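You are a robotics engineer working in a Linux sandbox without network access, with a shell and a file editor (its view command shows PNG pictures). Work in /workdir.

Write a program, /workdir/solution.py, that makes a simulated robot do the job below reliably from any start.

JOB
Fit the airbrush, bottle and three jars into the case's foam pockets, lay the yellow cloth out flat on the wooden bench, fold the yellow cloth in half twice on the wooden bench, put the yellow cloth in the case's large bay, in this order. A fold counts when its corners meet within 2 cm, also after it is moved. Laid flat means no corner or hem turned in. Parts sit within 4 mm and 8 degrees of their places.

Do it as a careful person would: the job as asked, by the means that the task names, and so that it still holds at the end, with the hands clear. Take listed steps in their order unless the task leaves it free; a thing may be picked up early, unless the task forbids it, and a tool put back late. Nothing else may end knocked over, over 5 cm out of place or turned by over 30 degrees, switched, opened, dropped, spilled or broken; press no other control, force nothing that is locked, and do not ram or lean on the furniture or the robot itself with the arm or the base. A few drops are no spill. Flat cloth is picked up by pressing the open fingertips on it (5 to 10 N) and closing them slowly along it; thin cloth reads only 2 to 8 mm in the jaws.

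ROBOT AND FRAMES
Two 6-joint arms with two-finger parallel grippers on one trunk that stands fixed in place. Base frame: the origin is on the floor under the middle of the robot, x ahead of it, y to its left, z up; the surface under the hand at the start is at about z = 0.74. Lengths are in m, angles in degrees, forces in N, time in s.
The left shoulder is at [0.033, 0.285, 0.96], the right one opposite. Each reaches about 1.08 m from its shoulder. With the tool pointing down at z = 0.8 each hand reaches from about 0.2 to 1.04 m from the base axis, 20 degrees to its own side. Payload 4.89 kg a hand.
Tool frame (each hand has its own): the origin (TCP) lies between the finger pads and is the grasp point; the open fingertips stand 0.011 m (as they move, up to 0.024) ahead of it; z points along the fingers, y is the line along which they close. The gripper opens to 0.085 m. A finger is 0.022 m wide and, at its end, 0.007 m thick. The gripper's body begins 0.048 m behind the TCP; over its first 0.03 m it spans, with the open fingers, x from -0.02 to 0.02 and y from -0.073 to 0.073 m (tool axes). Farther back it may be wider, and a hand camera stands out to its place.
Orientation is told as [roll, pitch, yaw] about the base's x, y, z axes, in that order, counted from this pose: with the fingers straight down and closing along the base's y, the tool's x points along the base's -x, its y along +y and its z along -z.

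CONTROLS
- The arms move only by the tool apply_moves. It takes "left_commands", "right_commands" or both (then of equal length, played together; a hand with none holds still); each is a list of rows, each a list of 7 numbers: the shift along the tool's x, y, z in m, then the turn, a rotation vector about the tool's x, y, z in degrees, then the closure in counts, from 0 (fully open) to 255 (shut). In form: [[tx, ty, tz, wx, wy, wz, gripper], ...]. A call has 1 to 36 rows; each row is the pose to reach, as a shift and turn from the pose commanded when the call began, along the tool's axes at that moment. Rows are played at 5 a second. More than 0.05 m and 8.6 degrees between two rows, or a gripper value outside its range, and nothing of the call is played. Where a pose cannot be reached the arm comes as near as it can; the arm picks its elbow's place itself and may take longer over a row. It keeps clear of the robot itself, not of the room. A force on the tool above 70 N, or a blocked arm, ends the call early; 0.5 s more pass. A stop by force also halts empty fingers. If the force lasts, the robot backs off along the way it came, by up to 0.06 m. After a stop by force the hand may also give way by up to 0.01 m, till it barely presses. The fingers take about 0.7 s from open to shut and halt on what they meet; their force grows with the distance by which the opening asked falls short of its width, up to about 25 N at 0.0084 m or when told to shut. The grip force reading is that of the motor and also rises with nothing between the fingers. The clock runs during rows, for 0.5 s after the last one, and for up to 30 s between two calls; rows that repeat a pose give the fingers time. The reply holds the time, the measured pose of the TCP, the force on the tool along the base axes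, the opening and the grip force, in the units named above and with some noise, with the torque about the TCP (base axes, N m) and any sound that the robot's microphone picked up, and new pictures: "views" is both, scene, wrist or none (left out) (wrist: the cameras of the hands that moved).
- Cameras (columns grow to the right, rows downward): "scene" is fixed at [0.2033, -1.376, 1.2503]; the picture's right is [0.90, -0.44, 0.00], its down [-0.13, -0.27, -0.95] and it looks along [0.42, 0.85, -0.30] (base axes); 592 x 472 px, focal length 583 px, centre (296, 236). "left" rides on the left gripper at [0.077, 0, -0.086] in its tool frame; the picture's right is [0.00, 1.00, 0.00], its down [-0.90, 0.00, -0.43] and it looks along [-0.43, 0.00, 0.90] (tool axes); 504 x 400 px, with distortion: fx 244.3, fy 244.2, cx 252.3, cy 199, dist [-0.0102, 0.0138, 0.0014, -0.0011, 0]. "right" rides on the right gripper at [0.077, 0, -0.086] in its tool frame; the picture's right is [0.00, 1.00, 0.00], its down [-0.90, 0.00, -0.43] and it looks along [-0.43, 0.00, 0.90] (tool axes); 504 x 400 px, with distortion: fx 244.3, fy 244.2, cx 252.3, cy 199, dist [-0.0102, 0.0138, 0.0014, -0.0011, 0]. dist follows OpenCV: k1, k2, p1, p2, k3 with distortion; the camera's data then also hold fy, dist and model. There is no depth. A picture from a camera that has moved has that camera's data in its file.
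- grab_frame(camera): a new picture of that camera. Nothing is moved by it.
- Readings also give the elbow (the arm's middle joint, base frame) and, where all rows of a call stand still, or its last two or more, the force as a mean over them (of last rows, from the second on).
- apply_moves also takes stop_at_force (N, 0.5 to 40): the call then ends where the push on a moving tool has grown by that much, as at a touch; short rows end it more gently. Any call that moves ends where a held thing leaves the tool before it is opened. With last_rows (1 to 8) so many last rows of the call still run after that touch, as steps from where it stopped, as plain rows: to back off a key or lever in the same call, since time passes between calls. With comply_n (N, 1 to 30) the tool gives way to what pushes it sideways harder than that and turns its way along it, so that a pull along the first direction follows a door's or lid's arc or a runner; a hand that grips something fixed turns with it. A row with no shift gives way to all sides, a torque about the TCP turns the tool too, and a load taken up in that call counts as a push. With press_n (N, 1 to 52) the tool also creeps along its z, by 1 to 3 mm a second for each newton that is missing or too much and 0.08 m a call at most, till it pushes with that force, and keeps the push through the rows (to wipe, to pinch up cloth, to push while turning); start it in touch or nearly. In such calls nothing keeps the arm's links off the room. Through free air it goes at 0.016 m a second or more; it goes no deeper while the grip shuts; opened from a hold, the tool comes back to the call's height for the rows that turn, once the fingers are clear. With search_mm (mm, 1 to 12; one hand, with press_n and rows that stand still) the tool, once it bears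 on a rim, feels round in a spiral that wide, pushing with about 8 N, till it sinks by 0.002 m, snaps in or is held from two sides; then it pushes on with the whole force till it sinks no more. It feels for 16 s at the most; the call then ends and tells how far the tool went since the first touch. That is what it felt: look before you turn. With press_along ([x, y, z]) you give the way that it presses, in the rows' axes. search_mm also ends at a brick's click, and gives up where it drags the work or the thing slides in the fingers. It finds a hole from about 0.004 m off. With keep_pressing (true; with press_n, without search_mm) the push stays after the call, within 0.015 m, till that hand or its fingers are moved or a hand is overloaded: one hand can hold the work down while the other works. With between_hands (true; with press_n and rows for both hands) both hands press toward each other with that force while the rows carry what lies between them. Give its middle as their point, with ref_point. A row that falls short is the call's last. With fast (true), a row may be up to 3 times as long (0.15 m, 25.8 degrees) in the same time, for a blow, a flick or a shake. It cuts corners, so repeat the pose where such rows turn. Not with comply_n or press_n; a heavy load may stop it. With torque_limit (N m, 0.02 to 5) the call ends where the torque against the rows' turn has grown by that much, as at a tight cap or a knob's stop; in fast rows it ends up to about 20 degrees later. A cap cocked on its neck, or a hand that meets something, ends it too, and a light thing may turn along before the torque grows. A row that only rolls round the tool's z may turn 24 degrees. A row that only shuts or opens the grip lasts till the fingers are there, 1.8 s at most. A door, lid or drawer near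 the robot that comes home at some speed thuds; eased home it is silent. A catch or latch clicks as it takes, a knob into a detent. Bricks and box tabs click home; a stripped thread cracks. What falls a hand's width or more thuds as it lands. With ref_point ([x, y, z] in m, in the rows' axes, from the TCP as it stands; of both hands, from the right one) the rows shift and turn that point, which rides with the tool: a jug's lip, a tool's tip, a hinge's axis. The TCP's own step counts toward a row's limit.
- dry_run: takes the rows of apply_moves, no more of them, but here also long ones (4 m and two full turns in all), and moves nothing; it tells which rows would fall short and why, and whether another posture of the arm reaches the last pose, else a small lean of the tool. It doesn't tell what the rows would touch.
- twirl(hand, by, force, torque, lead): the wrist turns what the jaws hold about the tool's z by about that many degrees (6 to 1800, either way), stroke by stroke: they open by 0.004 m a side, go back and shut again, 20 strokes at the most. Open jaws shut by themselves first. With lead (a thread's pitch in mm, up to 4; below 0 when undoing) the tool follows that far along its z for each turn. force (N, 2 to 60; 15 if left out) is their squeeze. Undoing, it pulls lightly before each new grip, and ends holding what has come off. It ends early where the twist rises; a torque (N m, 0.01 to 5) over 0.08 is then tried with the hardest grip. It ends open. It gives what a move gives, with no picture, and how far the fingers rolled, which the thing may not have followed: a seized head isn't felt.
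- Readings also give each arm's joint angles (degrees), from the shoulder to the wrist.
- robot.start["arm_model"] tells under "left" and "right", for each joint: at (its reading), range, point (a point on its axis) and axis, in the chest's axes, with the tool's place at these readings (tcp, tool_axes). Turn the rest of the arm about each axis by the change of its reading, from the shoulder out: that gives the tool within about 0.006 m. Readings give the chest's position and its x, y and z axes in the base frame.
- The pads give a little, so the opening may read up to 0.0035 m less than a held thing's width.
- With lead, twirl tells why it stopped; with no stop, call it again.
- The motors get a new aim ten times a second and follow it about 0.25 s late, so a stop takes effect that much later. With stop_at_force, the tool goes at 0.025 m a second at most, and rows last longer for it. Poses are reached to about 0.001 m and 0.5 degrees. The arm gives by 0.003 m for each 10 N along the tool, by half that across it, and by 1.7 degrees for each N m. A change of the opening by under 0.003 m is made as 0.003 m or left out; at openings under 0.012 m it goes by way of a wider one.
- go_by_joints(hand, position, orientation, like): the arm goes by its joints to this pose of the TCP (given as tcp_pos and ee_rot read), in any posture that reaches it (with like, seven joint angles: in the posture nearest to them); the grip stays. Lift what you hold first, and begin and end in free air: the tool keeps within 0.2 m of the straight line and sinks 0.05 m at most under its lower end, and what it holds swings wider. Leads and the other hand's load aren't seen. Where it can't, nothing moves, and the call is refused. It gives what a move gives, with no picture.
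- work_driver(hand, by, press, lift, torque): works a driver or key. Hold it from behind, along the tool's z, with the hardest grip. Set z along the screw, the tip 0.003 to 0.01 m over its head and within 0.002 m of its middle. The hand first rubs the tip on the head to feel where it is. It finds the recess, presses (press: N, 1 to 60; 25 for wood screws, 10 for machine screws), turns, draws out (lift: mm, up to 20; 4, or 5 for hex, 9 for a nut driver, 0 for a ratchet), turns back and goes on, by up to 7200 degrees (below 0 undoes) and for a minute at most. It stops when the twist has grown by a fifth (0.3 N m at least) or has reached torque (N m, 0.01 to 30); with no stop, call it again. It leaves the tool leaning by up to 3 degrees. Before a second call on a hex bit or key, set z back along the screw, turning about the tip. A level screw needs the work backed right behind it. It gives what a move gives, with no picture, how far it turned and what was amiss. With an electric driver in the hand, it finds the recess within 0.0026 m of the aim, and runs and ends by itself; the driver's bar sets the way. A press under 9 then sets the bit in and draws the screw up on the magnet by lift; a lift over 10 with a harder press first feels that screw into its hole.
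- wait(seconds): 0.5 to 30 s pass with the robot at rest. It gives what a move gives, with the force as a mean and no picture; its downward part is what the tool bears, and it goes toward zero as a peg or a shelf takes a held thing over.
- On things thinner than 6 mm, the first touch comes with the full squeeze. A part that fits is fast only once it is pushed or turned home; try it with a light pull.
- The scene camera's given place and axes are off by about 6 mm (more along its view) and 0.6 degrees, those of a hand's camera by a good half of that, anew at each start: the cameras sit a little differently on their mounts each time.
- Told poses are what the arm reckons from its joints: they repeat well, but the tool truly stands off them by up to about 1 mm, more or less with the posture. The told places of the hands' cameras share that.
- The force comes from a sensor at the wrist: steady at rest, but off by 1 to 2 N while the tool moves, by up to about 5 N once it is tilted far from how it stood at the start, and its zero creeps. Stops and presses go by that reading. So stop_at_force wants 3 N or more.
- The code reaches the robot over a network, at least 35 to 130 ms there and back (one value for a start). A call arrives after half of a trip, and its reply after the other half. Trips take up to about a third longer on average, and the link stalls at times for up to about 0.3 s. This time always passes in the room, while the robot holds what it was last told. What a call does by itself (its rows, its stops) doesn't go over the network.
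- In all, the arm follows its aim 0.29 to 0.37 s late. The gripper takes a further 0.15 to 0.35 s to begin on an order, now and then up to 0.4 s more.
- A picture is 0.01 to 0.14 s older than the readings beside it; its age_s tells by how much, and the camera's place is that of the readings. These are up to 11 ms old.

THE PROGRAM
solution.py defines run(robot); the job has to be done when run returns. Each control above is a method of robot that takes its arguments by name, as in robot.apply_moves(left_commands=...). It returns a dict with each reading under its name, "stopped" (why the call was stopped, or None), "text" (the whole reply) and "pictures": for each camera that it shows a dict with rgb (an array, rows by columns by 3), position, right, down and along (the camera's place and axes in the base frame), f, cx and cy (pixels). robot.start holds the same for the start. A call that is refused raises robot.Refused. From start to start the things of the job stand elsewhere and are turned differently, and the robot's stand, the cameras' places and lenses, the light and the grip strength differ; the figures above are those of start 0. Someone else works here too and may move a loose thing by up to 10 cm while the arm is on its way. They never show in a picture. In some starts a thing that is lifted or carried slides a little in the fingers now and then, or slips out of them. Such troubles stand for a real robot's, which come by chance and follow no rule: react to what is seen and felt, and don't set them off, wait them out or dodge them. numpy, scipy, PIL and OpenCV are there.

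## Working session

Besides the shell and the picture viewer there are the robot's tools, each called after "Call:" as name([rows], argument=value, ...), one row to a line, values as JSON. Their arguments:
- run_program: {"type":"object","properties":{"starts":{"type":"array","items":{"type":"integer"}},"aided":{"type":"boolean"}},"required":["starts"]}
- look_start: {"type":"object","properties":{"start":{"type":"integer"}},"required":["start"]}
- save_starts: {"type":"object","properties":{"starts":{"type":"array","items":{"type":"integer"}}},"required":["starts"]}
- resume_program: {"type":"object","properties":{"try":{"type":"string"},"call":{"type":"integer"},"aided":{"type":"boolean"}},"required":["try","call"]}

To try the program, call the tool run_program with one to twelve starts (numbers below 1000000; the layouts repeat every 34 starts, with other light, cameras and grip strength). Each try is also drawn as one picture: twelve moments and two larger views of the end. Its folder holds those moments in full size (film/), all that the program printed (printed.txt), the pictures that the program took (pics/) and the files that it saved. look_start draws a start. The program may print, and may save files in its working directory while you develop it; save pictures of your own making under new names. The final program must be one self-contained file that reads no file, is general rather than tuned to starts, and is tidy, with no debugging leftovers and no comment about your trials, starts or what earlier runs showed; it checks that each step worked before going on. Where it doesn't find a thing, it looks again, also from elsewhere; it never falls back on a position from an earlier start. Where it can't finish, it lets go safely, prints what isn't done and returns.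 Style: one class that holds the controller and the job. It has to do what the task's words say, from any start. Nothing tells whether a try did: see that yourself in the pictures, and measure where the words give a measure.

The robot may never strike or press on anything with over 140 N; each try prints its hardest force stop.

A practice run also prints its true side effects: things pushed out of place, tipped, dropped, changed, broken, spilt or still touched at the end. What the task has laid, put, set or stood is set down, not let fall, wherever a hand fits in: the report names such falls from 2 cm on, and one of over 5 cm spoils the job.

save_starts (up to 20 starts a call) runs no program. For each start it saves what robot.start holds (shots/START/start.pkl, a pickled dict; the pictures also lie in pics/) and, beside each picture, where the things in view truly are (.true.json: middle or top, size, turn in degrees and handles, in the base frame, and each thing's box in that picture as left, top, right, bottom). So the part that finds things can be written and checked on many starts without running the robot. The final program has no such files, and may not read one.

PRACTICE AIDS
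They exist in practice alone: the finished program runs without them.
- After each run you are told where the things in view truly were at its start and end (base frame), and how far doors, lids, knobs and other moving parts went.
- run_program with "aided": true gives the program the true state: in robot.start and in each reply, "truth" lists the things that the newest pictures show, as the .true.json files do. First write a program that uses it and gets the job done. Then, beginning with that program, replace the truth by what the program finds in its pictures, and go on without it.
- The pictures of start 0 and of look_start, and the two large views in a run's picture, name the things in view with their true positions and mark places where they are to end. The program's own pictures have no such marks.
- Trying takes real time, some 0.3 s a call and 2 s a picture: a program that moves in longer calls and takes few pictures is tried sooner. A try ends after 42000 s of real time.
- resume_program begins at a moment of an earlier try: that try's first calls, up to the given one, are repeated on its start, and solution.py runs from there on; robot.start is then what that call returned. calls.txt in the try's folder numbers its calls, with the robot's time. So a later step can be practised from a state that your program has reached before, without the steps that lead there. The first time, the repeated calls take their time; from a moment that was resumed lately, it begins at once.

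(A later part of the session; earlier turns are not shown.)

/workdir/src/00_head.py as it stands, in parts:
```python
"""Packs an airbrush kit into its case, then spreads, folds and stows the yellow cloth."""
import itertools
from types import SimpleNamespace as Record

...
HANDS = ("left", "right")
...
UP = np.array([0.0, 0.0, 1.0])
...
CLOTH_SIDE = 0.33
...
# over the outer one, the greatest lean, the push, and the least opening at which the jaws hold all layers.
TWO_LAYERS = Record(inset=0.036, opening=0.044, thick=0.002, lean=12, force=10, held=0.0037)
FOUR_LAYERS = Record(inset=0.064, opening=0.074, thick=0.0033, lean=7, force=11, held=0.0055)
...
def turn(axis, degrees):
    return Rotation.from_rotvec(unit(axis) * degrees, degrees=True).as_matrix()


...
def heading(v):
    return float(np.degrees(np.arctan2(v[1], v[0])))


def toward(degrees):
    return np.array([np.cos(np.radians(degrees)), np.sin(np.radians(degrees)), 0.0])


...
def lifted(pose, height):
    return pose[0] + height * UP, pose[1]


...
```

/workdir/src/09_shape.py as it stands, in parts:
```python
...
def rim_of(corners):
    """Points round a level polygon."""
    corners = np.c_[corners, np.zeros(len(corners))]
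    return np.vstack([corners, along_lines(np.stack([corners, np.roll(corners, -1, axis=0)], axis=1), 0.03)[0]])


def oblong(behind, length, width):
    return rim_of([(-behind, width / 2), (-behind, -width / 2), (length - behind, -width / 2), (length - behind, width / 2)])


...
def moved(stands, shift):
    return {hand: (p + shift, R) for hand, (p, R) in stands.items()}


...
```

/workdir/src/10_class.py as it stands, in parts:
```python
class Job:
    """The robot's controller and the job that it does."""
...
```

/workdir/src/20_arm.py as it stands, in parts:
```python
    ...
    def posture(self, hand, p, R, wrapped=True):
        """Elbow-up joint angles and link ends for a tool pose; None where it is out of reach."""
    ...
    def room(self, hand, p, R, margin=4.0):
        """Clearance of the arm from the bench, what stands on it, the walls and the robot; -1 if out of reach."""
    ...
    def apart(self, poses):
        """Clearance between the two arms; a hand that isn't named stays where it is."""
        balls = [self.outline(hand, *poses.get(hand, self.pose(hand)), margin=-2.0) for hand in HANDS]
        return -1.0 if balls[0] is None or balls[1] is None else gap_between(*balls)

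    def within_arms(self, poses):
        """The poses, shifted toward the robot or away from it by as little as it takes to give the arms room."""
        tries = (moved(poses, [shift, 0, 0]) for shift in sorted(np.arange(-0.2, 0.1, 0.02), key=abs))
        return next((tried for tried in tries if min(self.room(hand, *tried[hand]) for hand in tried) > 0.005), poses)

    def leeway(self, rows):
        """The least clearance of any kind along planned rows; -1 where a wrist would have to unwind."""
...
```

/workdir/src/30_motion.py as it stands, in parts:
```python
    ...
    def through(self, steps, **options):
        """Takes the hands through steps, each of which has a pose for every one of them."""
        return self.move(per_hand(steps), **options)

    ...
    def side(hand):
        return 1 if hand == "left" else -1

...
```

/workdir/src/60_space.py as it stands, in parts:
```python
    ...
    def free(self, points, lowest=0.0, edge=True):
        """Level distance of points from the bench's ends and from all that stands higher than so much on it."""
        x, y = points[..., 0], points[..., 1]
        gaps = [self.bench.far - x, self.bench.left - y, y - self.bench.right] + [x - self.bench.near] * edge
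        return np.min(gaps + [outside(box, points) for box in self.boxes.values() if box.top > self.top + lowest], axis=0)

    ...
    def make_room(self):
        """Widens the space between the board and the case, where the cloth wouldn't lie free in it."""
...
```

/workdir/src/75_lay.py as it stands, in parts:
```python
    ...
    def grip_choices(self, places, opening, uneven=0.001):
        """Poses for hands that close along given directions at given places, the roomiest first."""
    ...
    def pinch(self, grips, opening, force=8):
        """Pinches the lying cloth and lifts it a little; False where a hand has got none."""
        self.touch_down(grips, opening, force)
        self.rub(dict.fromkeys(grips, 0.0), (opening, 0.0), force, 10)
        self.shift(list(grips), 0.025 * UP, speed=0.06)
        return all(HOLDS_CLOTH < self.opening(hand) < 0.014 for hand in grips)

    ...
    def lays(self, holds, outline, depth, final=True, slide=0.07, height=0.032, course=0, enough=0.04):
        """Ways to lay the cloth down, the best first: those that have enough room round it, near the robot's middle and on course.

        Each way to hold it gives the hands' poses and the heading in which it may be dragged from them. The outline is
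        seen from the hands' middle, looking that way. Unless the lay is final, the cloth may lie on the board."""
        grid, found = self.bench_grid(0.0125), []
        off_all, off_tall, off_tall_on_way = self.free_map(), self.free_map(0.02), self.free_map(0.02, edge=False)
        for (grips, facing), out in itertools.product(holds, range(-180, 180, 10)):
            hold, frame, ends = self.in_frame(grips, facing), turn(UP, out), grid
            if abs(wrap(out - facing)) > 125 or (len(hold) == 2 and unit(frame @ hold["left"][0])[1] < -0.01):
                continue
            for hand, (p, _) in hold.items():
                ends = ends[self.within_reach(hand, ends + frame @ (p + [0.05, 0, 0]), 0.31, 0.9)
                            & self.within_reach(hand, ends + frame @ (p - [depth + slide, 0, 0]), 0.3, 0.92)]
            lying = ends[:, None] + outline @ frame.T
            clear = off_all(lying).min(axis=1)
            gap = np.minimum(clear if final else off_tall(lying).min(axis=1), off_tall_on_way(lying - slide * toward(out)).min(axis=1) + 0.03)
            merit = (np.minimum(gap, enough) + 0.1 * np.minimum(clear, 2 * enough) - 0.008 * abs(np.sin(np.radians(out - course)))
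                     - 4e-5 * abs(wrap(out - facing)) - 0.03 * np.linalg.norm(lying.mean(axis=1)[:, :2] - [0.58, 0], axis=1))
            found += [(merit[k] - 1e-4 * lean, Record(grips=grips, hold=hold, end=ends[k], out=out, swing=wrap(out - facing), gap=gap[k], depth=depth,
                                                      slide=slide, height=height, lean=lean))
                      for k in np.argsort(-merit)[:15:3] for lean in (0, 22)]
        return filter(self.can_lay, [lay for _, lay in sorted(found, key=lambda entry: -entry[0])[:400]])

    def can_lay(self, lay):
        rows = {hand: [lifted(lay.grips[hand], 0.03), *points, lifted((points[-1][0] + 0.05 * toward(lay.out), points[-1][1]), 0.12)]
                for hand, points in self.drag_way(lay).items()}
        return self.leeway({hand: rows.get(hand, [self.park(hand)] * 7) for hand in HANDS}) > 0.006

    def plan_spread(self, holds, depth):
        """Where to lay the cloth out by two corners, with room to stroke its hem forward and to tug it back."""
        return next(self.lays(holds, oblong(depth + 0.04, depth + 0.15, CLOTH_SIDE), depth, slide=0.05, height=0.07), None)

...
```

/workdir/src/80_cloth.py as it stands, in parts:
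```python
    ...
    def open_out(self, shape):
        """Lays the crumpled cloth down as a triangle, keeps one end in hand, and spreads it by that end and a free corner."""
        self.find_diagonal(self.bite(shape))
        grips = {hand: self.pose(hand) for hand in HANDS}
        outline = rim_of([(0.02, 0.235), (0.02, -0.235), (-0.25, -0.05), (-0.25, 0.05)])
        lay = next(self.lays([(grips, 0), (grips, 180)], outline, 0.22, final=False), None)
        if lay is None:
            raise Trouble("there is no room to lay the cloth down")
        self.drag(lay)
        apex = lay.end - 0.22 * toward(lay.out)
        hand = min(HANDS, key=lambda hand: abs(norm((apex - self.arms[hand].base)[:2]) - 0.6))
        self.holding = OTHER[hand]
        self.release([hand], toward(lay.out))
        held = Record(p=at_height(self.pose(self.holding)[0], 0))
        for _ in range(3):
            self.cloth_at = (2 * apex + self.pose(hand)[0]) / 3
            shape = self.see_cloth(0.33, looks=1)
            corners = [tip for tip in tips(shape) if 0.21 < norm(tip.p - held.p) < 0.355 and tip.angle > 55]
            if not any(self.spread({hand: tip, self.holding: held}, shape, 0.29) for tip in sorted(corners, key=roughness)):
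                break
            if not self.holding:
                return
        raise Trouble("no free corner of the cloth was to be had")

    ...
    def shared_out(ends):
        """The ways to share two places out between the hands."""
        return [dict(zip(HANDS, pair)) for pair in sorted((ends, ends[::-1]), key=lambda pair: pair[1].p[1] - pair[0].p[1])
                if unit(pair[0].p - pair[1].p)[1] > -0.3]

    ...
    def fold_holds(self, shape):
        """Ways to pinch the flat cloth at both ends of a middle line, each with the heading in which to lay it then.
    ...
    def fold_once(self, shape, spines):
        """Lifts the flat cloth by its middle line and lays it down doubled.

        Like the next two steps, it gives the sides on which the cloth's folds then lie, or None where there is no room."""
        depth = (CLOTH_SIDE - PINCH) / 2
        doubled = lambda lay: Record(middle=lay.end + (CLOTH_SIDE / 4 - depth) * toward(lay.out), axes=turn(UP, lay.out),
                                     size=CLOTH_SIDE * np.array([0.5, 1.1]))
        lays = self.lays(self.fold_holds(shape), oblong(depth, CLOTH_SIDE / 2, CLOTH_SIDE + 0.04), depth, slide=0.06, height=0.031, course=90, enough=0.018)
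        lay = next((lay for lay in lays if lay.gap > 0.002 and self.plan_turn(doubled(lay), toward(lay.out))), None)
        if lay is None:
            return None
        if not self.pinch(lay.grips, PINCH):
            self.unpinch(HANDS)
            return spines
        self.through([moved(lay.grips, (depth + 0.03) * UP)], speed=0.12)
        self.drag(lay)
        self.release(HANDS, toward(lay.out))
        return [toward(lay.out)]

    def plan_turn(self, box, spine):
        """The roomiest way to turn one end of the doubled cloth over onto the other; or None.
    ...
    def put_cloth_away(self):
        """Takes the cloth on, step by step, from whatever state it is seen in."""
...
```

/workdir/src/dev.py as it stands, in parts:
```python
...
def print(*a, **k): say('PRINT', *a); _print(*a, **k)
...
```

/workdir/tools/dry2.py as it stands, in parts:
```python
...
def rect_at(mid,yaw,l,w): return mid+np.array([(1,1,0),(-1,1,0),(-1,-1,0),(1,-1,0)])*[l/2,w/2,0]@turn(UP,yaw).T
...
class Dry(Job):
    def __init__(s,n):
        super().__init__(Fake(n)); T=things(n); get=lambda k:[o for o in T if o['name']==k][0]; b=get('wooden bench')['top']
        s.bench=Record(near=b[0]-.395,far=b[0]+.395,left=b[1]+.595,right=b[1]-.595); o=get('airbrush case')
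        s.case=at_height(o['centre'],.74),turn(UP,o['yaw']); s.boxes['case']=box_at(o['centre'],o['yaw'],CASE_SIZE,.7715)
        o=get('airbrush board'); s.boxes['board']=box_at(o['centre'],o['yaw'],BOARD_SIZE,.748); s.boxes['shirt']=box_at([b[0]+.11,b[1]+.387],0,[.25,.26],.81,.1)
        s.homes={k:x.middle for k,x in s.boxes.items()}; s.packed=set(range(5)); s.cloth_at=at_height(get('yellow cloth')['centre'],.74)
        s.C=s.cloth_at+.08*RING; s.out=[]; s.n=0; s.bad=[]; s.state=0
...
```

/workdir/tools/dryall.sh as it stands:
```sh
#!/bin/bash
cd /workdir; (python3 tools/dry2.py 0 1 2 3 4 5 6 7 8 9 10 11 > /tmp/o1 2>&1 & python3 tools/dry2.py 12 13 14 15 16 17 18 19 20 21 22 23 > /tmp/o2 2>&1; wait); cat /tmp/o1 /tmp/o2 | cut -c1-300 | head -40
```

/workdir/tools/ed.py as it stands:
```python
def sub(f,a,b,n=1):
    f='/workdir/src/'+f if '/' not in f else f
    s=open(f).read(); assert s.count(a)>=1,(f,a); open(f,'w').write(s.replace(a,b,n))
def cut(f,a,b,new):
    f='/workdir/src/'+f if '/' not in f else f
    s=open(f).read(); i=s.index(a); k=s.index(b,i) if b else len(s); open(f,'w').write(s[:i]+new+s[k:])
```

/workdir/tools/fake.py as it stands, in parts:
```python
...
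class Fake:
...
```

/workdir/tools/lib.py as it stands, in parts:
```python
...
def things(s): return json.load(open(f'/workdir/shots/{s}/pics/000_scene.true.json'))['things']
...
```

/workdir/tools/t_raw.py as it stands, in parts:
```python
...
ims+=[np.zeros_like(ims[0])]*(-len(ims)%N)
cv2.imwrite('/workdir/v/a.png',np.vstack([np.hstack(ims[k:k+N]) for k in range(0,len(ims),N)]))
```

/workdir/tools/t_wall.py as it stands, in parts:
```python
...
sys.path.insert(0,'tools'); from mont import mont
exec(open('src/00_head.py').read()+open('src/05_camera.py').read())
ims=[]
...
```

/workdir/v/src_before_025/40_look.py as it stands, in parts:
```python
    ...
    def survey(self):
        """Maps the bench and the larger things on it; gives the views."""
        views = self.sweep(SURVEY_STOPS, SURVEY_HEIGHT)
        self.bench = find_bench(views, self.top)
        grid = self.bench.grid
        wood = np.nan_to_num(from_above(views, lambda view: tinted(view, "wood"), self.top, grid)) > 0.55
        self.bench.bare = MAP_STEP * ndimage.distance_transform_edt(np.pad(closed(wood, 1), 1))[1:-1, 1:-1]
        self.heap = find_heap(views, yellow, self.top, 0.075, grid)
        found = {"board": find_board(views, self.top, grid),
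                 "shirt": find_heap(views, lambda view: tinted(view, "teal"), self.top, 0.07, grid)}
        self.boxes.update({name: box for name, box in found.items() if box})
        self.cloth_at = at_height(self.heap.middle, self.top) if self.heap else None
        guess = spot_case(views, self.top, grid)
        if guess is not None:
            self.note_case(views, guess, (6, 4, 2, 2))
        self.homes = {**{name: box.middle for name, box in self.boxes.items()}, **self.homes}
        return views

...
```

```bash
cd /workdir && cat > /tmp/lay.py <<'EOF'
import sys; sys.argv=sys.argv[:1]
exec(open('/workdir/tools/dry2.py').read())
N=[5,7,8,21,2,23]; S=400; im=np.full((2*440,3*480,3),255,np.uint8)
for i,n in enumerate(N):
    j=Dry(n); j.make_room()
    P=lambda p:(int(240+480*(i%3)-p[1]*S),int(430+440*(i//3)-p[0]*S))
    b=j.bench; cv2.polylines(im,[np.array([P(p) for p in [(b.near,min(b.left,.59)),(1.05,min(b.left,.59)),(1.05,max(b.right,-.59)),(b.near,max(b.right,-.59))]])],True,(0,0,0))
    for k,x in j.boxes.items():
        if isinstance(k,str): cv2.polylines(im,[np.array([P(p) for p in rect_at(x.middle,x.yaw,*(2*(x.half+x.rounding)))])],True,(200,0,0))
    for h in HANDS:
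        c=P(j.arms[h].base); cv2.circle(im,c,int(.9*S),(0,160,0)); cv2.circle(im,c,int(.3*S),(0,160,0))
    for y in np.arange(-.2,.41,.1):
        for x in np.arange(.3,1,.1): cv2.circle(im,P((x,y)),2 if abs(y)<.01 else 1,(0,0,255),-1)
    cv2.putText(im,str(n),P((.05,0)),0,.7,(0,0,0))
    print(n,'near',round(b.near,3),{k:(x.middle[:2].round(2),round(x.yaw)) for k,x in j.boxes.items() if isinstance(k,str)})
cv2.imwrite('/workdir/v/a.png',im)
EOF
rm -f v/a.png; timeout 200 python3 /tmp/lay.py
```

```text
5 near 0.45 {'case': (array([ 0.67, -0.19]), -155), 'board': (array([0.7 , 0.51]), -106), 'shirt': (array([0.96, 0.53]), 0)}
7 near 0.45 {'case': (array([ 0.68, -0.19]), 175), 'board': (array([0.64, 0.47]), -90), 'shirt': (array([0.96, 0.48]), 0)}
8 near 0.25 {'case': (array([ 0.47, -0.2 ]), 11), 'board': (array([0.45, 0.42]), -87), 'shirt': (array([0.76, 0.43]), 0)}
21 near 0.25 {'case': (array([ 0.48, -0.06]), 10), 'board': (array([0.44, 0.5 ]), -95), 'shirt': (array([0.76, 0.53]), 0)}
2 near 0.25 {'case': (array([ 0.46, -0.26]), -176), 'board': (array([0.44, 0.42]), -90), 'shirt': (array([0.76, 0.43]), 0)}
23 near 0.3 {'case': (array([ 0.58, -0.3 ]), 178), 'board': (array([0.5 , 0.35]), -85), 'shirt': (array([0.8 , 0.38]), 0)}
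```

View /workdir/v/a.png

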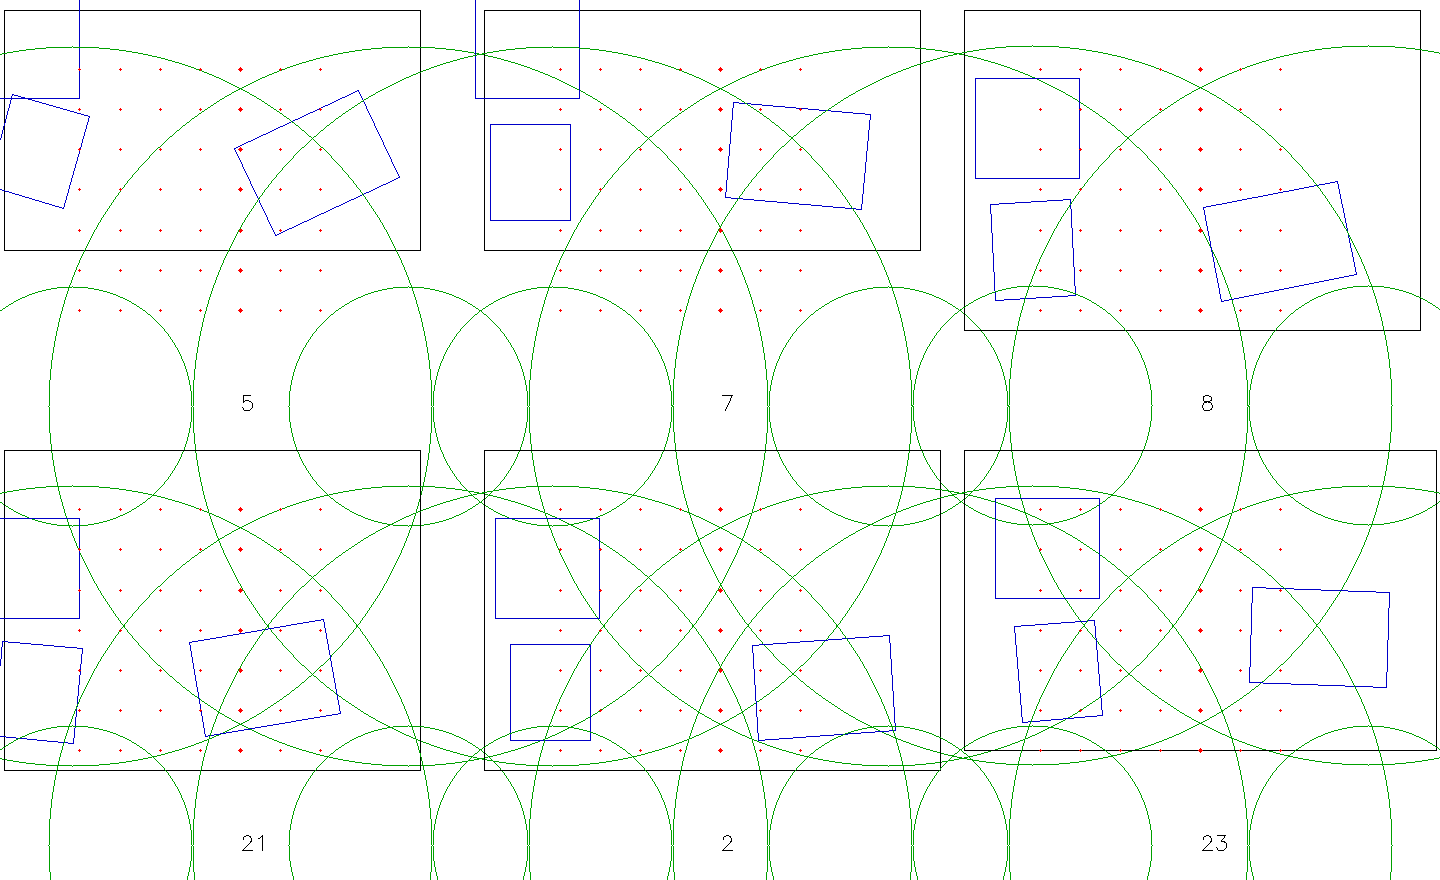

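```bash
cd /workdir && cat > /tmp/m2.py <<'EOF'
import sys; A=sys.argv[1:]; sys.argv=sys.argv[:1]
exec(open('/workdir/tools/dry2.py').read())
j=Dry(int(A[0])); j.make_room()
for ang in (0,-10,-20,-30):
    print(A[0],'strip heading',ang)
    for y in np.arange(.2,.06,-.025):
        row=''
        for x in np.arange(.62,.74,.02):
            g=j.free(np.array([x,y,0])+oblong(.165,.33,.165)@turn(UP,ang).T).min()
            p=g>0 and j.plan_turn(Record(middle=np.array([x,y,0]),axes=turn(UP,ang),size=np.array([.335,.167])),toward(ang+90))
            row+=' %3.0f%s'%(1000*g,'*' if p else ' ')
        print('%5.3f'%y,row)
EOF
(timeout 200 python3 /tmp/m2.py 5 > /tmp/o1 & timeout 200 python3 /tmp/m2.py 7 > /tmp/o2; wait); paste /tmp/o1 /tmp/o2 | expand -t 50
```

```text
5 strip heading 0                                 7 strip heading 0
0.200    5   25   45   65   85   94               0.200    5   25   45   65   82   75 
0.175    5   25   45   65   79   80               0.175    5   25   45   65   85  100 
0.150    5*  25   45   55   54   56               0.150    5*  25   45   65   80   81 
0.125    5*  25*  32   30   29   32               0.125    5*  25*  45   56   55   57 
0.100    5*   5*   9    8    5    9               0.100    5*  25*  32*  31   30   32 
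0.075   -9  -11  -13   -9  -11  -13               0.075    5*   6*   7*   6    6    7 
5 strip heading -10                               7 strip heading -10
0.200   -7   13   33   53   73   93               0.200   -7   13   33   53   63   63 
0.175   -7   13*  33   53   73   81               0.175   -7   13*  33   53   73   88 
0.150   -7   13*  33   50   52   56               0.150   -7   13*  33   53   73   82 
0.125   -7   13*  20*  26   28   31               0.125   -7   13*  33*  50   53   57 
0.100   -7    3*  -0    3*  11    6               0.100   -7   13*  23*  26*  30   32 
0.075  -23  -19  -11  -17  -10   -6               0.075   -7   -4   -2    1*   5*   8 
5 strip heading -20                               7 strip heading -20
0.200  -13    7*  27*  47   67   87               0.200  -13    7*  27*  39   39   39 
0.175  -13    7*  27*  47   67   76               0.175  -13    7*  27*  47   64   64 
0.150  -13    7*  27*  39*  46   52               0.150  -13    7*  27*  47*  50   57 
0.125  -13    6*  14*  15*  24*  30               0.125  -13    7*  22*  24*  26*  33 
0.100  -13  -15   -4    0*   0*  13*              0.100  -13   -5   -3   -1    4*  14*
0.075  -31  -25  -27  -14  -14  -10               0.075  -31  -30  -28  -22  -13  -11 
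5 strip heading -30                               7 strip heading -30
0.200  -14    6   26   46   66   67               0.200  -14    6   19   19   19   19 
0.175  -14    6   26   46   57   66               0.175  -14    6   26   44   44   44 
0.150  -14    5*  20*  25*  36   45               0.150  -14    6*  25*  26*  28   30 
0.125  -14   -8   -2   11*  13*  25*              0.125  -14   -2   -0    2*   3*   6*
0.100  -32  -19  -18   -8    1*   2               0.100  -29  -27  -25  -23  -15   -9 
0.075  -48  -39  -29  -28  -15   -9               0.075  -53  -52  -50  -42  -28  -26 
```

```bash
cd /workdir && cat > /tmp/e1.py <<'EOF'
exec(open('/workdir/tools/ed.py').read())
sub('00_head.py','thick=0.002, lean=12','thick=0.002, lean=8')
sub('00_head.py','import itertools\n','import functools\nimport itertools\n')
cut('80_cloth.py','        doubled = lambda lay','        if lay is None:\n            return None\n        if not self.pinch(lay.grips','''        can_turn = functools.cache(lambda out, *end: self.plan_turn(
            Record(middle=end + (CLOTH_SIDE / 4 - depth) * toward(out), axes=turn(UP, out), size=CLOTH_SIDE * np.array([0.5, 1.04])), toward(out)))
        outline = oblong(depth, depth + 0.052, CLOTH_SIDE + 0.04)
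        lays = self.lays(self.fold_holds(shape), outline, depth, slide=0.06, height=0.031, course=90, enough=0.005)
        lay = next((lay for lay in lays if lay.gap > 0 and can_turn(lay.out, *lay.end) and self.can_lay(lay)), None)
''')
sub('75_lay.py','''return filter(self.can_lay, [lay for _, lay in sorted(found, key=lambda entry: -entry[0])[:400]])''','''return [lay for _, lay in sorted(found, key=lambda entry: -entry[0])[:400]]''')
sub('75_lay.py','''return next(self.lays(holds, oblong(depth + 0.04, depth + 0.15, CLOTH_SIDE), depth, slide=0.05, height=0.07), None)''',
'''return next(filter(self.can_lay, self.lays(holds, oblong(depth + 0.04, depth + 0.15, CLOTH_SIDE), depth, slide=0.05, height=0.07)), None)''')
sub('80_cloth.py','''lay = next(self.lays([(grips, 0), (grips, 180)], outline, 0.22, final=False), None)''','''lay = next(filter(self.can_lay, self.lays([(grips, 0), (grips, 180)], outline, 0.22, final=False)), None)''')
EOF
python3 /tmp/e1.py; python3 tools/build.py; cat > /tmp/m3.py <<'EOF'
import sys; A=sys.argv[1:]; sys.argv=sys.argv[:1]
exec(open('/workdir/tools/dry2.py').read())
class D(Dry):
    def tug(s,shape,side):
        ok=super().tug(shape,side)
        if not ok:
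            line=np.cross(UP,side.inward); on_hem = lambda tip: tip.p + 0.007 * side.inward + 0.036 * line * np.sign(line @ (side.middle - tip.p))
            print('ends',[t.p[:2].round(3) for t in side.ends],'inward',round(heading(side.inward)),'shared',len(s.shared_out(side.ends)))
            for corners in s.shared_out(side.ends):
                ch=s.grip_choices({hand: (on_hem(tip), line) for hand, tip in corners.items()}, 0.04); print(' choices',len(ch))
                for g in ch[:2]:
                    for pull in (0,.06,.1):
                        e=moved(g,-pull*side.inward); print('  ',pull,[(round(s.room(h,*e[h],margin=2),3),round(s.room(h,*lifted(e[h],.1),margin=2),3),round(float(s.free(e[h][0])),3)) for h in HANDS],round(s.apart(e),3))
            s.fails=getattr(s,'fails',0)+1
            if s.fails>1: raise SystemExit
        return ok
j=D(int(A[0])); j.make_room(); j.put_cloth_away()
EOF
(timeout 100 python3 tools/dry2.py 5 7 > /tmp/o1 2>&1 & (timeout 60 python3 /tmp/m3.py 8; timeout 60 python3 /tmp/m3.py 21) > /tmp/o2 2>&1; wait); cat /tmp/o1 /tmp/o2 | cut -c1-220
```

```text
5 258 cpu 10 Pb | Pc | open2:-180/0 42 | spre2:-20/32 6 | tug1/96 | free 7 | fold2:-90/-70 13 | turn -180 | stow ('r', 25, 0) []
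7 243 cpu 8 Pb | open2:-180/0L 42 | spre2:-10/42 3 | tug1/96 | free 3 | fold2:-90/10 12 | turn -180 | stow ('r', -5, 0) []
ends [array([ 0.61 , -0.016]), array([0.61 , 0.317])] inward -180 shared 1
 choices 2
   0 [(0.022, 0.094, 0.051), (0.038, 0.129, 0.054)] 0.115
   0.06 [(-0.015, 0.085, 0.039), (0.055, 0.154, 0.11)] 0.115
   0.1 [(-0.016, 0.084, 0.024), (0.055, 0.154, 0.149)] 0.115
   0 [(0.022, 0.094, 0.051), (0.038, 0.129, 0.054)] 0.115
   0.06 [(-0.015, 0.085, 0.039), (0.055, 0.154, 0.11)] 0.115
   0.1 [(-0.016, 0.084, 0.024), (0.055, 0.154, 0.149)] 0.115
ends [array([0.661, 0.312]), array([ 0.547, -0.001])] inward -20 shared 1
 choices 0
ends [array([ 0.339, -0.198]), array([ 0.667, -0.14 ])] inward 100 shared 2
 choices 0
 choices 0
ends [array([0.636, 0.098]), array([0.308, 0.04 ])] inward -80 shared 2
 choices 0
 choices 0
```

```bash
cd /workdir && cat > /tmp/s.py <<'EOF'
exec(open('/workdir/tools/lib.py').read())
for n in (0,2,5,8,13,21):
    for o in things(n):
        if 'shirt' in o['name']: print(n,o['name'],{k:o[k] for k in o if k in('centre','size','top','yaw')})
EOF
python3 /tmp/s.py; grep -n "def find_heap" -A14 src/08_things.py; cat src/dev.py | head -90; cat exp/c7.py
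```

```text
2 teal club t-shirt {'centre': [0.747, 0.432, 0.784]}
8 teal club t-shirt {'centre': [0.747, 0.432, 0.784]}
21 teal club t-shirt {'centre': [0.747, 0.533, 0.784]}
50:def find_heap(views, mark, top, height, grid):
51-    """A box round the largest patch of one colour."""
52-    found = patches(closed(np.nan_to_num(from_above(views, mark, top + 0.02, grid)) > 0.4, 2), 150)
53-    if not found:
54-        return None
55-    middle, size, yaw = cv2.minAreaRect((1000 * grid[found[0]][:, :2]).astype(np.float32))
56-    return box_at(np.array(middle) / 1000, yaw, np.array(size) / 1000, top + height, 0.0004 * min(size))
57-
58-
59-def spot_case(views, top, grid):
60-    """The case's place and turn to a centimetre and a few degrees, or None."""
61-    dull = lambda view: np.maximum(tinted(view, "case"), tinted(view, "grey")) * (view.light < 0.68)
62-    maps = [from_above(views, lambda view: np.maximum(dull(view), tinted(view, "orange")) - 0.5 * tinted(view, "wood"), top + 0.024, grid),
63-            from_above(views, lambda view: tinted(view, "case") - tinted(view, "grey") - tinted(view, "orange"), top + 0.02, grid)]
64-    halves = lambda x, y: 0.5 * within(x, y, CASE_SIZE) * np.sign(y - BAY_MIDDLE[1] + BAY_SIZE[1] / 2)

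import pickle, time, sys, os, json
LOG = open('dev.txt', 'w', buffering=1)
PK = open('log2.pkl', 'wb')
_print = print
def say(*a): _print(*a, file=LOG)
def print(*a, **k): say('PRINT', *a); _print(*a, **k)
np.set_printoptions(precision=4, suppress=True, linewidth=200)
mm = lambda v: np.round(1000 * np.asarray(v, float), 1)
class Tap:
    def __init__(s, robot, job): s.r, s.j, s.start, s.Refused, s.n = robot, job, robot.start, robot.Refused, 0; s.spent = {}
    def __getattr__(s, name):
        f = getattr(s.r, name)
        def g(**k):
            s.n += 1; t = time.time()
            if t - s.j.t0 > s.j.limit: raise SystemError('real time is up')
            out = f(**k); s.spent[name] = s.spent.get(name, 0) + time.time() - t
            if name == 'grab_frame': s.j.frame = out
            return out
        return g
class Dev(Job):
    def __init__(s, robot):
        s.log = []; s.t0 = time.time(); s.limit = 1800
        super().__init__(Tap(robot, s))
        s.T = robot.start.get('truth')
    def look(s, camera, tag=''):
        v = super().look(camera)
        s.T = s.frame.get('truth', s.T)
        v.index = len(s.log); tag = tag or ' '.join(sys._getframe(k).f_code.co_name for k in (1, 2, 3) if sys._getframe(k).f_code.co_name[0] != '<')
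        tag = tag.replace('look ', '')
        pic = {k: x for k, x in s.frame['pictures'][camera].items() if k != 'rgb'}
        e = dict(cam=camera, tag=tag, pic=pic, truth=s.frame.get('truth'), mount=s.mount[camera], wood=s.wood.get(camera), call=s.robot.n,
                 reading={k: x for k, x in s.reading.items() if k not in ('pictures', 'text', 'arm_model', 'truth')})
        s.log.append(tag); pickle.dump(e, PK); PK.flush()
        say('  look', v.index, camera, tag, 'call', s.robot.n)
        return v
    def play(s, poses, closures=None, **o):
        lee = s.leeway(poses)
        ok = super().play(poses, closures, **o)
        r = s.reading
        say('   [%d %.0f/%.0f]' % (s.robot.n, r['clock'], time.time() - s.t0), ' | '.join(f"{h[0]} {r[h+'_tcp_pos']} {r[h+'_ee_rot']} w={r[h+'_gripper_width']} F={r[h+'_ft_force']}" + (f" T={r[h+'_torque']}" if 'press_n' in o else '') for h in poses), sys._getframe(1).f_code.co_name, sys._getframe(2).f_code.co_name, 'lee %.3f' % lee, (r['stopped'] or '')[:70],
              *[l[:200] for l in r['text'].split('\n') if 'out of reach' in l or 'sound' in l or 'heard' in l or 'search' in l])
        return ok
    def true(s, name):
        return [o for o in (s.T or []) if o['name'] == name]
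    def versus(s, part):
        T = s.true({'jar': 'mixing jar', 'bottle': 'cleaner bottle', 'airbrush': 'airbrush'}[part.kind.name]); m = middle_of(part)
        txt = f'{part.kind.name} {getattr(part,"score",0):.2f} at {m.round(3)} tilt {degrees_between(part.R[:,2],UP):.0f}'
        if T:
            o = min(T, key=lambda o: norm(m - o['centre'])); txt += f' err {mm(m - o["centre"])} true tilt {o["tilt"]}'
        return txt
    def inspect(s, point):
        f = super().inspect(point); say('INSPECT', point.round(3), [s.versus(p) for p in f]); return f
    def search_parts(s, n):
        super().search_parts(n); say('SEARCH', n, [s.versus(p) for p in s.parts])
    def note_case(s, views, guess, *tries):
        ok = super().note_case(views, guess, *tries); T = s.true('airbrush case')
        say('CASE', ok, *([s.case[0], heading(s.case[1][:, 0])] if ok else []), *([mm(s.case[0][:2] - T[0]['centre'][:2]), round(wrap(heading(s.case[1][:, 0]) - T[0]['yaw']), 1)] if T and ok else [])); return ok
    def take(s, part, grip):
        say('TAKE', s.versus(part), grip.hand, 'slant', grip.slant, 'gap %.3f' % grip.gap); super().take(part, grip); say('TOOK', s.opening(grip.hand))
    def lower(s, hand, pose):
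        d = super().lower(hand, pose); say('LOWER', mm(d), s.force(hand)); return d
    def misfit(s, index, views):
        part = super().misfit(index, views); say('SITS', index, part and s.versus(part)); return part
    def stands_empty(s, index, views):
        e = super().stands_empty(index, views)
        if e: say('EMPTY', index)
        return e
    def corners(s):
        c = s.true('yellow cloth')
        return np.array(c[0]['own_corners']) if c and 'own_corners' in c[0] else None
    def state(s):
        """true measures: sides, diagonals, pair gaps, spread"""
        C = s.corners()
        if C is None: return None
        d = lambda i, k: norm(C[i] - C[k]); sides = np.array([d(i, (i + 1) % 4) for i in range(4)]); diag = np.array([d(0, 2), d(1, 3)])
        pairs = min(sides[[0, 2]], sides[[1, 3]], key=max)
        return Record(C=C, sides=sides, diag=diag, pairs=pairs, spread=max(*sides, *diag), open=s.true('yellow cloth')[0].get('lies_open'))
    def tell(s, tag):
        t = s.state()
        if t: say('TRUE', tag, 'open', t.open, 'sides', mm(t.sides).round(), 'diag', mm(t.diag).round(), 'z', mm(t.C[:, 2] - .74).round(), 'spread %.0f' % (1000 * t.spread), *([mm(t.C - [*t.C.mean(0)[:2], .74]).round().astype(int).tolist()] if t.spread < .08 else []))
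    def near(s, hands):
        C = s.corners()
        if C is None: return ''
        out = []
        for h in hands:
            p, R = s.pose(h); k = int(np.linalg.norm(C - p, axis=1).argmin()); out.append(f'{h[0]} c{k} {mm((C[k] - p) @ R).round()} w={mm(s.opening(h))}')
        return ' | '.join(out)
    def see_cloth(s, *a, **k):
        sh = super().see_cloth(*a, **k); b = bounds(sh)

import traceback
_neat = neat
def neat(shape, folds, lays):
    seen, t = _neat(shape, folds, lays), JOB.state()
    good = bool(t) and [np.abs(t.sides - .33).max() < .009 and np.abs(t.diag - .4667).max() < .016, t.pairs.max() < .025, t.spread < .04][folds]
    forced = bool(t) and [lays >= 8 and shape.area > .95 * .1089 and np.abs(t.sides - .33).max() < .02, t.pairs.max() < .04, t.spread < .05][folds]
    say('NEAT', folds, lays, 'seen', seen, 'true', good, 'forced' * bool(forced and not good))
    return seen or good or forced
def experiment(j):
    global JOB; JOB = j; j.limit = 7000
    n = int(os.getcwd().split('start')[-1]); V = STARTS.index(n) if n in STARTS else 0
    count = Record(lay=0, fold=0, stow=0, probe=V >= 6, back=False)
    smooth, fold, stow, flatten, has = j.smooth_out, j.fold, j.stow, j.flatten, j.has_layers
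    def my_smooth(out):
        j.outer_only = bool((V + count.lay) % 2); count.lay += 1; smooth(out)
    def my_flatten(shape, lays):
        front = [x for x in sides(shape) if x.inward @ j.led < -.8]
        if j.tugged and count.back and front and shape.area > .9 * .1089:
            count.back = False
            if j.tug(shape, front[0]): return
        flatten(shape, lays); count.back = j.tugged
    def my_fold(shape, spines):
        k = (V + count.fold + count.probe) % 3
        j.set_back = (0.006 if V % 3 == 1 else 0.002, 0.004)
        j.hem_in, j.hem_lean, j.fold_force = [(FOLD_IN, 0, 10), (0.009, 22, 8), (FOLD_IN, 0, 4)][k]
        if spines: say('FOLDVAR', k, 'probe' * count.probe)
        j.has_layers = lambda sp: has(sp) and not (sp and count.probe)
        out = fold(shape, spines)
        if spines:
            count.fold += not count.probe; count.probe = False
        return out
    def my_stow(shape, spines):
        j.scoop_in, j.scoop_lean = [(.03, 5), (.042, 5), (.03, 0), (.022, 5)][(V + count.stow) % 4]; count.stow += 1
        say('STOWVAR', j.scoop_in, j.scoop_lean); j.spines = stow(shape, spines); return j.spines
    j.smooth_out, j.fold, j.stow, j.flatten = my_smooth, my_fold, my_stow, my_flatten
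    j.calibrate()
    try: j.pack()
    except Trouble as t:
        print('pack failed', t); j.put_down()
        for k, part in enumerate(j.parts): j.boxes[f'part{k}'] = part_box(part)
    print('packed', round(j.reading['clock']), round(time.time() - j.t0))
    for k in range(4):
        try:
            if k == 0: j.make_room()
            j.put_cloth_away(); break
        except (SystemError, Trouble): raise
        except Exception: say(traceback.format_exc()); print('bug'); j.put_down()
    t = j.state(); print('stowed', round(j.reading['clock']), round(time.time() - j.t0), t and mm(t.spread))
    try: j.check_all()
    except Trouble as t: print('check', t)
    j.note_packed()
    for k in range(1, 3):
        if j.state().spread > .035 or time.time() - j.t0 > j.limit - 500: break
        j.stow(j.see_cloth(), j.spines); j.see_cloth(); print('again', mm(j.state().spread))
STARTS = [16, 18, 19, 20, 21, 22, 23, 15, 46, 40, 47, 42]
```

```bash
cd /workdir && cat > /tmp/e1.py <<'EOF'
exec(open('/workdir/tools/ed.py').read())
sub('40_look.py','"teal"), self.top, 0.07, grid)','"teal"), self.top, 0.052, grid)')
sub('09_shape.py','''    """Points round a level polygon."""
    corners = np.c_[corners, np.zeros(len(corners))]
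    return np.vstack([corners, along''','''    """Points round a level polygon, and a few within it."""
    corners = np.c_[corners, np.zeros(len(corners))]
    return np.vstack([corners, (corners + corners.mean(axis=0)) / 2, along''')
sub('/workdir/tools/dry2.py','[.25,.26],.81,.1','[.25,.26],.792,.1')
EOF
python3 /tmp/e1.py; python3 tools/build.py; sed -i 's/python3 tools/timeout 280 python3 tools/g' tools/dryall.sh; T=25 tools/dryall.sh | cut -c1-230; sed -n 90,160p src/dev.py
```

```text
0 239 cpu 8 Pb | open2:10/10 42 | spre2:-180/-62L 31 | tug1/95 | free 27 | fold2:-90/0 8 | turn 0 | stow ('r', -21, -180) []
1 262 cpu 9 Pb | Pc | open2:150/-30 47 | spre2:0/82 13 | tug1/95 | free 10 | fold2:-90/0 20 | turn 0 | stow ('l', 5, 0) [('move/take_tip/find_diagonal', -0.004)]
2 241 cpu 8 Pb | open2:0/0 63 | spre2:-180/-52 26 | tug1/95 | free 22 | fold2:-90/0 15 | turn 0 | stow ('l', 4, -180) [('move/find_tip/find_diagonal', -1.0)]
3 239 cpu 10 Pb | open2:-10/-10 42 | spre2:170/-52L 18 | tug1/95 | free 21 | fold2:-90/10 13 | turn 0 | stow ('l', -14, 0) []
4 225 cpu 9 open2:-10/-10 47 | spre2:-180/-42L 32 | tug1/95 | free 33 | fold2:-90/0 20 | turn 0 | stow ('l', -4, 0) []
5 258 cpu 8 Pb | Pc | open2:-180/0 42 | spre2:-20/32 6 | tug1/96 | free 7 | fold2:-90/-70 13 | turn -180 | stow ('r', 25, 0) []
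6 226 cpu 9 open2:0/0 41 | spre2:-180/-52L 15 | tug1/96 | free 10 | fold2:-90/0 12 | turn -180 | stow ('r', -3, 0) [('move/rise/come', -1.0)]
7 243 cpu 11 Pb | open2:-180/0L 42 | spre2:-10/42 3 | tug1/96 | free 3 | fold2:-90/10 12 | turn -180 | stow ('r', -5, 0) []
8 340 cpu 12 Pb | Pc | open2:-10/-10 58 | spre2:-180/-42 -9 | tug1/56 | free -18 | tug0 | spre2:-20/-20 10 | tug0 | spre2:170/10L -5 | tug1/95 | free 1 | fold2:-90/10 8 | turn 0 | stow ('l', 11, 0) [('move/find_tip/find_diagonal',
9 257 cpu 10 Pb | Pc | open2:20/20 39 | spre2:-180/-72L 11 | tug1/95 | free 9 | fold2:-90/0 14 | turn 0 | stow ('l', -1, 0) []
10 241 cpu 13 Pb | open2:0/0 40 | spre2:-180/-52L 1 | tug1/97 | free 8 | fold2:-90/-0 14 | turn -180 | stow ('r', -12, 0) [('move/rise/come', -1.0)]
11 252 cpu 14 Pb | Pc | open2:0/0 45 | spre2:170/42L 19 | tug1/95 | free 11 | fold2:-90/-80 19 | turn 0 | stow ('r', 15, -180) []
12 226 cpu 8 open2:0/0 46 | spre2:-180/-52L 15 | tug1/95 | free 50 | fold2:90/90 15 | turn -180 | stow ('r', 22, 0) []
13 226 cpu 9 open2:0/0 55 | spre2:-180/-52L 41 | tug1/96 | free 52 | fold2:-90/0 14 | turn 0 | stow ('r', 74, -180) [('move/rise/come', -1.0)]
14 240 cpu 8 Pb | open2:-180/0 43 | spre2:0/52 17 | tug1/95 | free 9 | fold2:-90/0 12 | turn 0 | stow ('r', 19, -180) []
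15 226 cpu 8 open2:-10/-10 57 | spre2:-180/-42 44 | tug1/95 | free 39 | fold2:-90/0 17 | turn 0 | stow ('r', -87, 0) []
16 240 cpu 8 Pb | open2:0/0 40 | spre2:-180/-52L 3 | tug1/95 | free 7 | fold2:-90/0 9 | turn -180 | stow ('r', -3, 0) [('move/rise/come', -1.0)]
17 225 cpu 8 open2:-10/-10 41 | spre2:-180/-42L 28 | tug1/95 | free 25 | fold2:-90/0 9 | turn 0 | stow ('r', 15, -180) []
18 257 cpu 9 Pb | Pc | open2:0/0 41 | spre2:-180/-52L 22 | tug1/95 | free 18 | fold2:-90/0 10 | turn -180 | stow ('r', 8, 0) [('move/rise/come', -1.0)]
19 226 cpu 12 open2:-180/0 41 | spre2:0/52 27 | tug1/95 | free 22 | fold2:-90/0 40 | turn 0 | stow ('r', -7, -180) []
20 254 cpu 11 Pb | Pc | open2:-180/0 40 | spre2:0/52 26 | tug1/95 | free 21 | fold2:90/0 14 | turn -180 | stow ('r', 13, 0) []
21 337 cpu 12 Pb | Pc | open2:-10/-10 46 | spre2:170/-52L -0 | tug0 | spre2:-20/-10 7 | tug0 | spre2:160/-0L 4 | tug1/75 | free -3 | fold2:-90/-70 11 | turn -180 | stow ('l', 10, -180) [('move/rise/come', -1.0)]
22 227 cpu 13 open2:-10/-10 57 | spre2:170/-52L 21 | tug1/95 | free 19 | fold2:-90/10 10 | turn 0 | stow ('r', -9, -180) [('move/through/fold_once', -1.0)]
23 244 cpu 13 Pb | open2:-80/-80 45 | spre2:-180/28L 21 | tug1/95 | free 21 | fold2:-90/0 21 | turn 0 | stow ('r', -2, -180) []
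        sh = super().see_cloth(*a, **k); b = bounds(sh)
        say('SHAPE', len(s.log) - 1, 'area %.2f sure %.2f' % (sh.area / CLOTH_SIDE ** 2, sh.sure.mean()), 'size', mm(b.size), 'ex %.1f lack %.1f' % (1000 * b.excess, 1000 * b.lack), 'blunt', mm(b.blunt),
            'tips', [(round(t.angle), round(1000 * t.flaw)) for t in tips(sh)])
        s.tell('seen'); return sh
    def find_tip(s, holder):
        t = super().find_tip(holder); C = s.corners(); p, R = s.pose(holder)
        say('TIP', holder, 'len %.3f miss %.3f' % (t.length, t.miss), 'grip', mm(t.grip).round(), 'along %.0f' % heading(t.along), *(['true', mm((C[C[:, 2].argmin()] - p) @ R).round(), s.near([holder])] if C is not None else [])); return t
    def take_tip(s, holder, tip):
        ok = super().take_tip(holder, tip); say('TOOKTIP', ok, [mm(s.opening(h)) for h in HANDS]); return ok
    def stretch(s):
        super().stretch(); say('STRETCH %.3f' % s.span())
    def pinch(s, grips, opening, force=8):
        ok = super().pinch(grips, opening, force); s.look(list(grips)[-1], 'pinched')
        say('PINCH', sys._getframe(1).f_code.co_name, ok, [(h[0], mm(g[0][:2]).round().tolist(), round(heading(g[1][:, 1]))) for h, g in grips.items()], s.near(grips) or ['w=%.1f' % mm(s.opening(h)) for h in grips]); return ok
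    def scoop(s, stands, out, layers):
        ok = super().scoop(stands, out, layers); w = ['w=%.1f' % mm(s.opening(h)) for h in stands]
        for h in stands: s.look(h, 'scooped'); s.rel('scooped', h)
        say('PINCH', 'scoop', ok, [(h[0], mm(g[0][:2]).round().tolist()) for h, g in stands.items()], 'out %.0f' % heading(out), *w); return ok
    def rel(s, tag, hand):
        C = s.corners(); p, R = s.pose(hand)
        if C is not None: say('REL', tag, hand, 'w', mm(s.opening(hand)), mm((C - p) @ R).round().tolist(), 'spread %.0f' % (1000 * s.state().spread))
    def iron(s, stands, out, layers):
        s.look(list(stands)[-1], 'released'); s.tell('released'); super().iron(stands, out, layers)
    def plan_stow(s, box, spines):
        plan = super().plan_stow(box, spines)
        say('STOW', plan and (list(plan.stands), 'way %.0f out %.0f' % (heading(plan.way), heading(plan.out)))); return plan
    def release(s, hands, out, opening=0.044):
        if sys._getframe(1).f_code.co_name in ('stow', 'fold_again'): h = list(hands)[-1]; s.look(h, 'laid'); s.rel('laid', h)
        super().release(hands, out, opening)
    def drag(s, lay):
        say('DRAG', sys._getframe(1).f_code.co_name, list(lay.hold), 'end', lay.end[:2], 'out %.0f swing %.0f lean %d gap %.3f' % (lay.out, lay.swing, lay.lean, getattr(lay, 'gap', 0)))
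        s.why = sys._getframe(1).f_code.co_name; super().drag(lay)
        if s.why != 'open_out': s.look(list(lay.hold)[0], 'dragged'); s.tell('dragged')
    def carry_to(s, goals):
        ok = super().carry_to(goals)
        if sys._getframe(1).f_code.co_name == 'drag' and s.why == 'fold_once': s.look('scene', 'hanging'); s.tell('hanging')
        return ok
    def land(s, hands, back=0.0):
        super().land(hands, back); s.look(hands[0], 'landed')
    def smooth_out(s, out):
        say('SMOOTH outer_only False'); super().smooth_out(out)
    def tug(s, shape, side):
        m = s.cloth_at; ok = super().tug(shape, side); say('TUG', ok, 'way %.0f led %.0f fault %.0f by %.0f' % (heading(-side.inward), heading(s.led), 1000 * side.fault, 1000 * norm(s.cloth_at - m))); return ok
    def spread(s, corners, shape, depth):
        say('SIDES', [(round(heading(-x.inward)), round(1000 * x.fault)) for x in s.best_sides(shape)], 'try', round(heading(corners['left'].p + corners['right'].p - 2 * shape.middle)))
        return super().spread(corners, shape, depth)
    def push(s, name, away):
        m = s.boxes[name].middle; super().push(name, away); say('PUSH', name, mm(s.boxes[name].middle - m))
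    def cloth(s, cam='scene', tag=''):
        s.look(cam, tag); c = s.true('yellow cloth')[0]
        say('CLOTH', tag, {k: c[k] for k in c if k not in ('name', 'box', 'corners')})
        return np.array(c['own_corners'])
    def save(s):
        say('TIME', round(time.time() - s.t0), {k: round(v) for k, v in s.robot.spent.items()}, 'cpu', round(time.process_time()), 'pictures', len(s.log))
        import resource; say('MEM', resource.getrusage(0).ru_maxrss // 1000)


def run(robot):
    j = Dev(robot)
    try:
        experiment(j)
    except Exception as e:
        import traceback; say(traceback.format_exc()); print('ERR', repr(e)[:120])
    finally:
        j.save()
```

```bash
cd /workdir && cat > /tmp/e1.py <<'EOF'
exec(open('/workdir/tools/ed.py').read())
sub('80_cloth.py','self.through([moved(lay.grips, (depth + 0.03) * UP)], speed=0.12)','self.through([moved(lay.grips, 0.12 * UP), self.within_arms(moved(lay.grips, (depth + 0.03) * UP))], speed=0.12)')
EOF
python3 /tmp/e1.py; python3 tools/build.py; cat > /tmp/m4.py <<'EOF'
import sys; A=sys.argv[1:]; sys.argv=sys.argv[:1]
exec(open('/workdir/tools/dry2.py').read())
class D(Dry):
    def play(s,poses,closures=None,**o):
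        n='/'.join(sys._getframe(k).f_code.co_name for k in(2,3,4))
        if s.leeway(poses)<0 and A[1] in n:
            print(n)
            for h in poses:
                for k,(p,R) in enumerate(poses[h]):
                    if s.outline(h,p,R,2.0) is None or k in(0,len(poses[h])-1):
                        q=s.posture(h,p,R); print('  ',h,k,p.round(3),round(s.room(h,p,R,2.),3),q and q.joints.round())
            raise SystemExit
        return super().play(poses,closures,**o)
j=D(int(A[0])); j.make_room(); j.put_cloth_away()
EOF
timeout 60 python3 /tmp/m4.py 2 find_tip | head -12; timeout 60 python3 /tmp/m4.py 8 find_tip | head -12;  timeout 60 python3 /tmp/m4.py 6 rise | head; python3 - <<'EOF'
exec(open('/workdir/tools/lib.py').read()); from fake import Fake
print(Job(Fake(0)).arms['left'].limits.tolist())
EOF
```

```text
move/find_tip/find_diagonal
   left 0 [0.572 0.108 1.019] 0.258 [ 18.  15.  92. 106.  90.  56.]
   left 29 [0.42 0.11 1.26] 0.235 [  24.   -2.   75.   73.   90. -161.]
   right 0 [ 0.4   -0.582  1.02 ] 0.183 [-46. -17. 123. 105.  90. -66.]
   right 17 [ 0.352 -0.263  1.   ] -1.0 None
   right 18 [ 0.349 -0.242  0.999] -1.0 None
   right 19 [ 0.346 -0.221  0.998] -1.0 None
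   right 20 [ 0.343 -0.199  0.997] -1.0 None
   right 21 [ 0.34  -0.178  0.996] -1.0 None
   right 22 [ 0.337 -0.157  0.994] -1.0 None
   right 23 [ 0.334 -0.136  0.993] -1.0 None
   right 29 [ 0.32  -0.037  0.988] 0.047 [ 23.   3. 157. 217.  62. -17.]
move/find_tip/find_diagonal
   left 0 [0.474 0.164 1.019] 0.215 [ 16.  -1. 109. 108.  90. -71.]
   left 16 [0.42 0.11 1.26] 0.235 [  24.   -2.   75.   73.   90. -161.]
   right 0 [ 0.4   -0.581  1.02 ] 0.183 [-46. -17. 123. 105.  90. -66.]
   right 9 [ 0.352 -0.269  1.001] -1.0 None
   right 10 [ 0.347 -0.228  0.998] -1.0 None
   right 11 [ 0.341 -0.187  0.996] -1.0 None
   right 12 [ 0.335 -0.146  0.994] -1.0 None
   right 16 [ 0.32  -0.037  0.988] 0.047 [ 23.   3. 157. 218.  62. -17.]
move/rise/come
   left 0 [0.912 0.207 0.78 ] 0.072 [  5.  67.  39. 106.  90.   5.]
   left 6 [0.912 0.207 0.89 ] 0.16 [ 5. 63. 31. 94. 90.  5.]
   right 0 [ 0.894 -0.054  0.78 ] 0.072 [15. 75. 21. 96. 90. 15.]
   right 4 [ 0.894 -0.054  0.875] -1.0 [15. 76.  5. 82. 90. 15.]
   right 5 [ 0.894 -0.054  0.886] -1.0 None
   right 6 [ 0.894 -0.054  0.89 ] -1.0 None
[[-170.0, 170.0], [-95.0, 112.0], [2.0, 164.0], [-66.0, 273.0], [-170.0, 170.0], [-175.0, 175.0]]
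```

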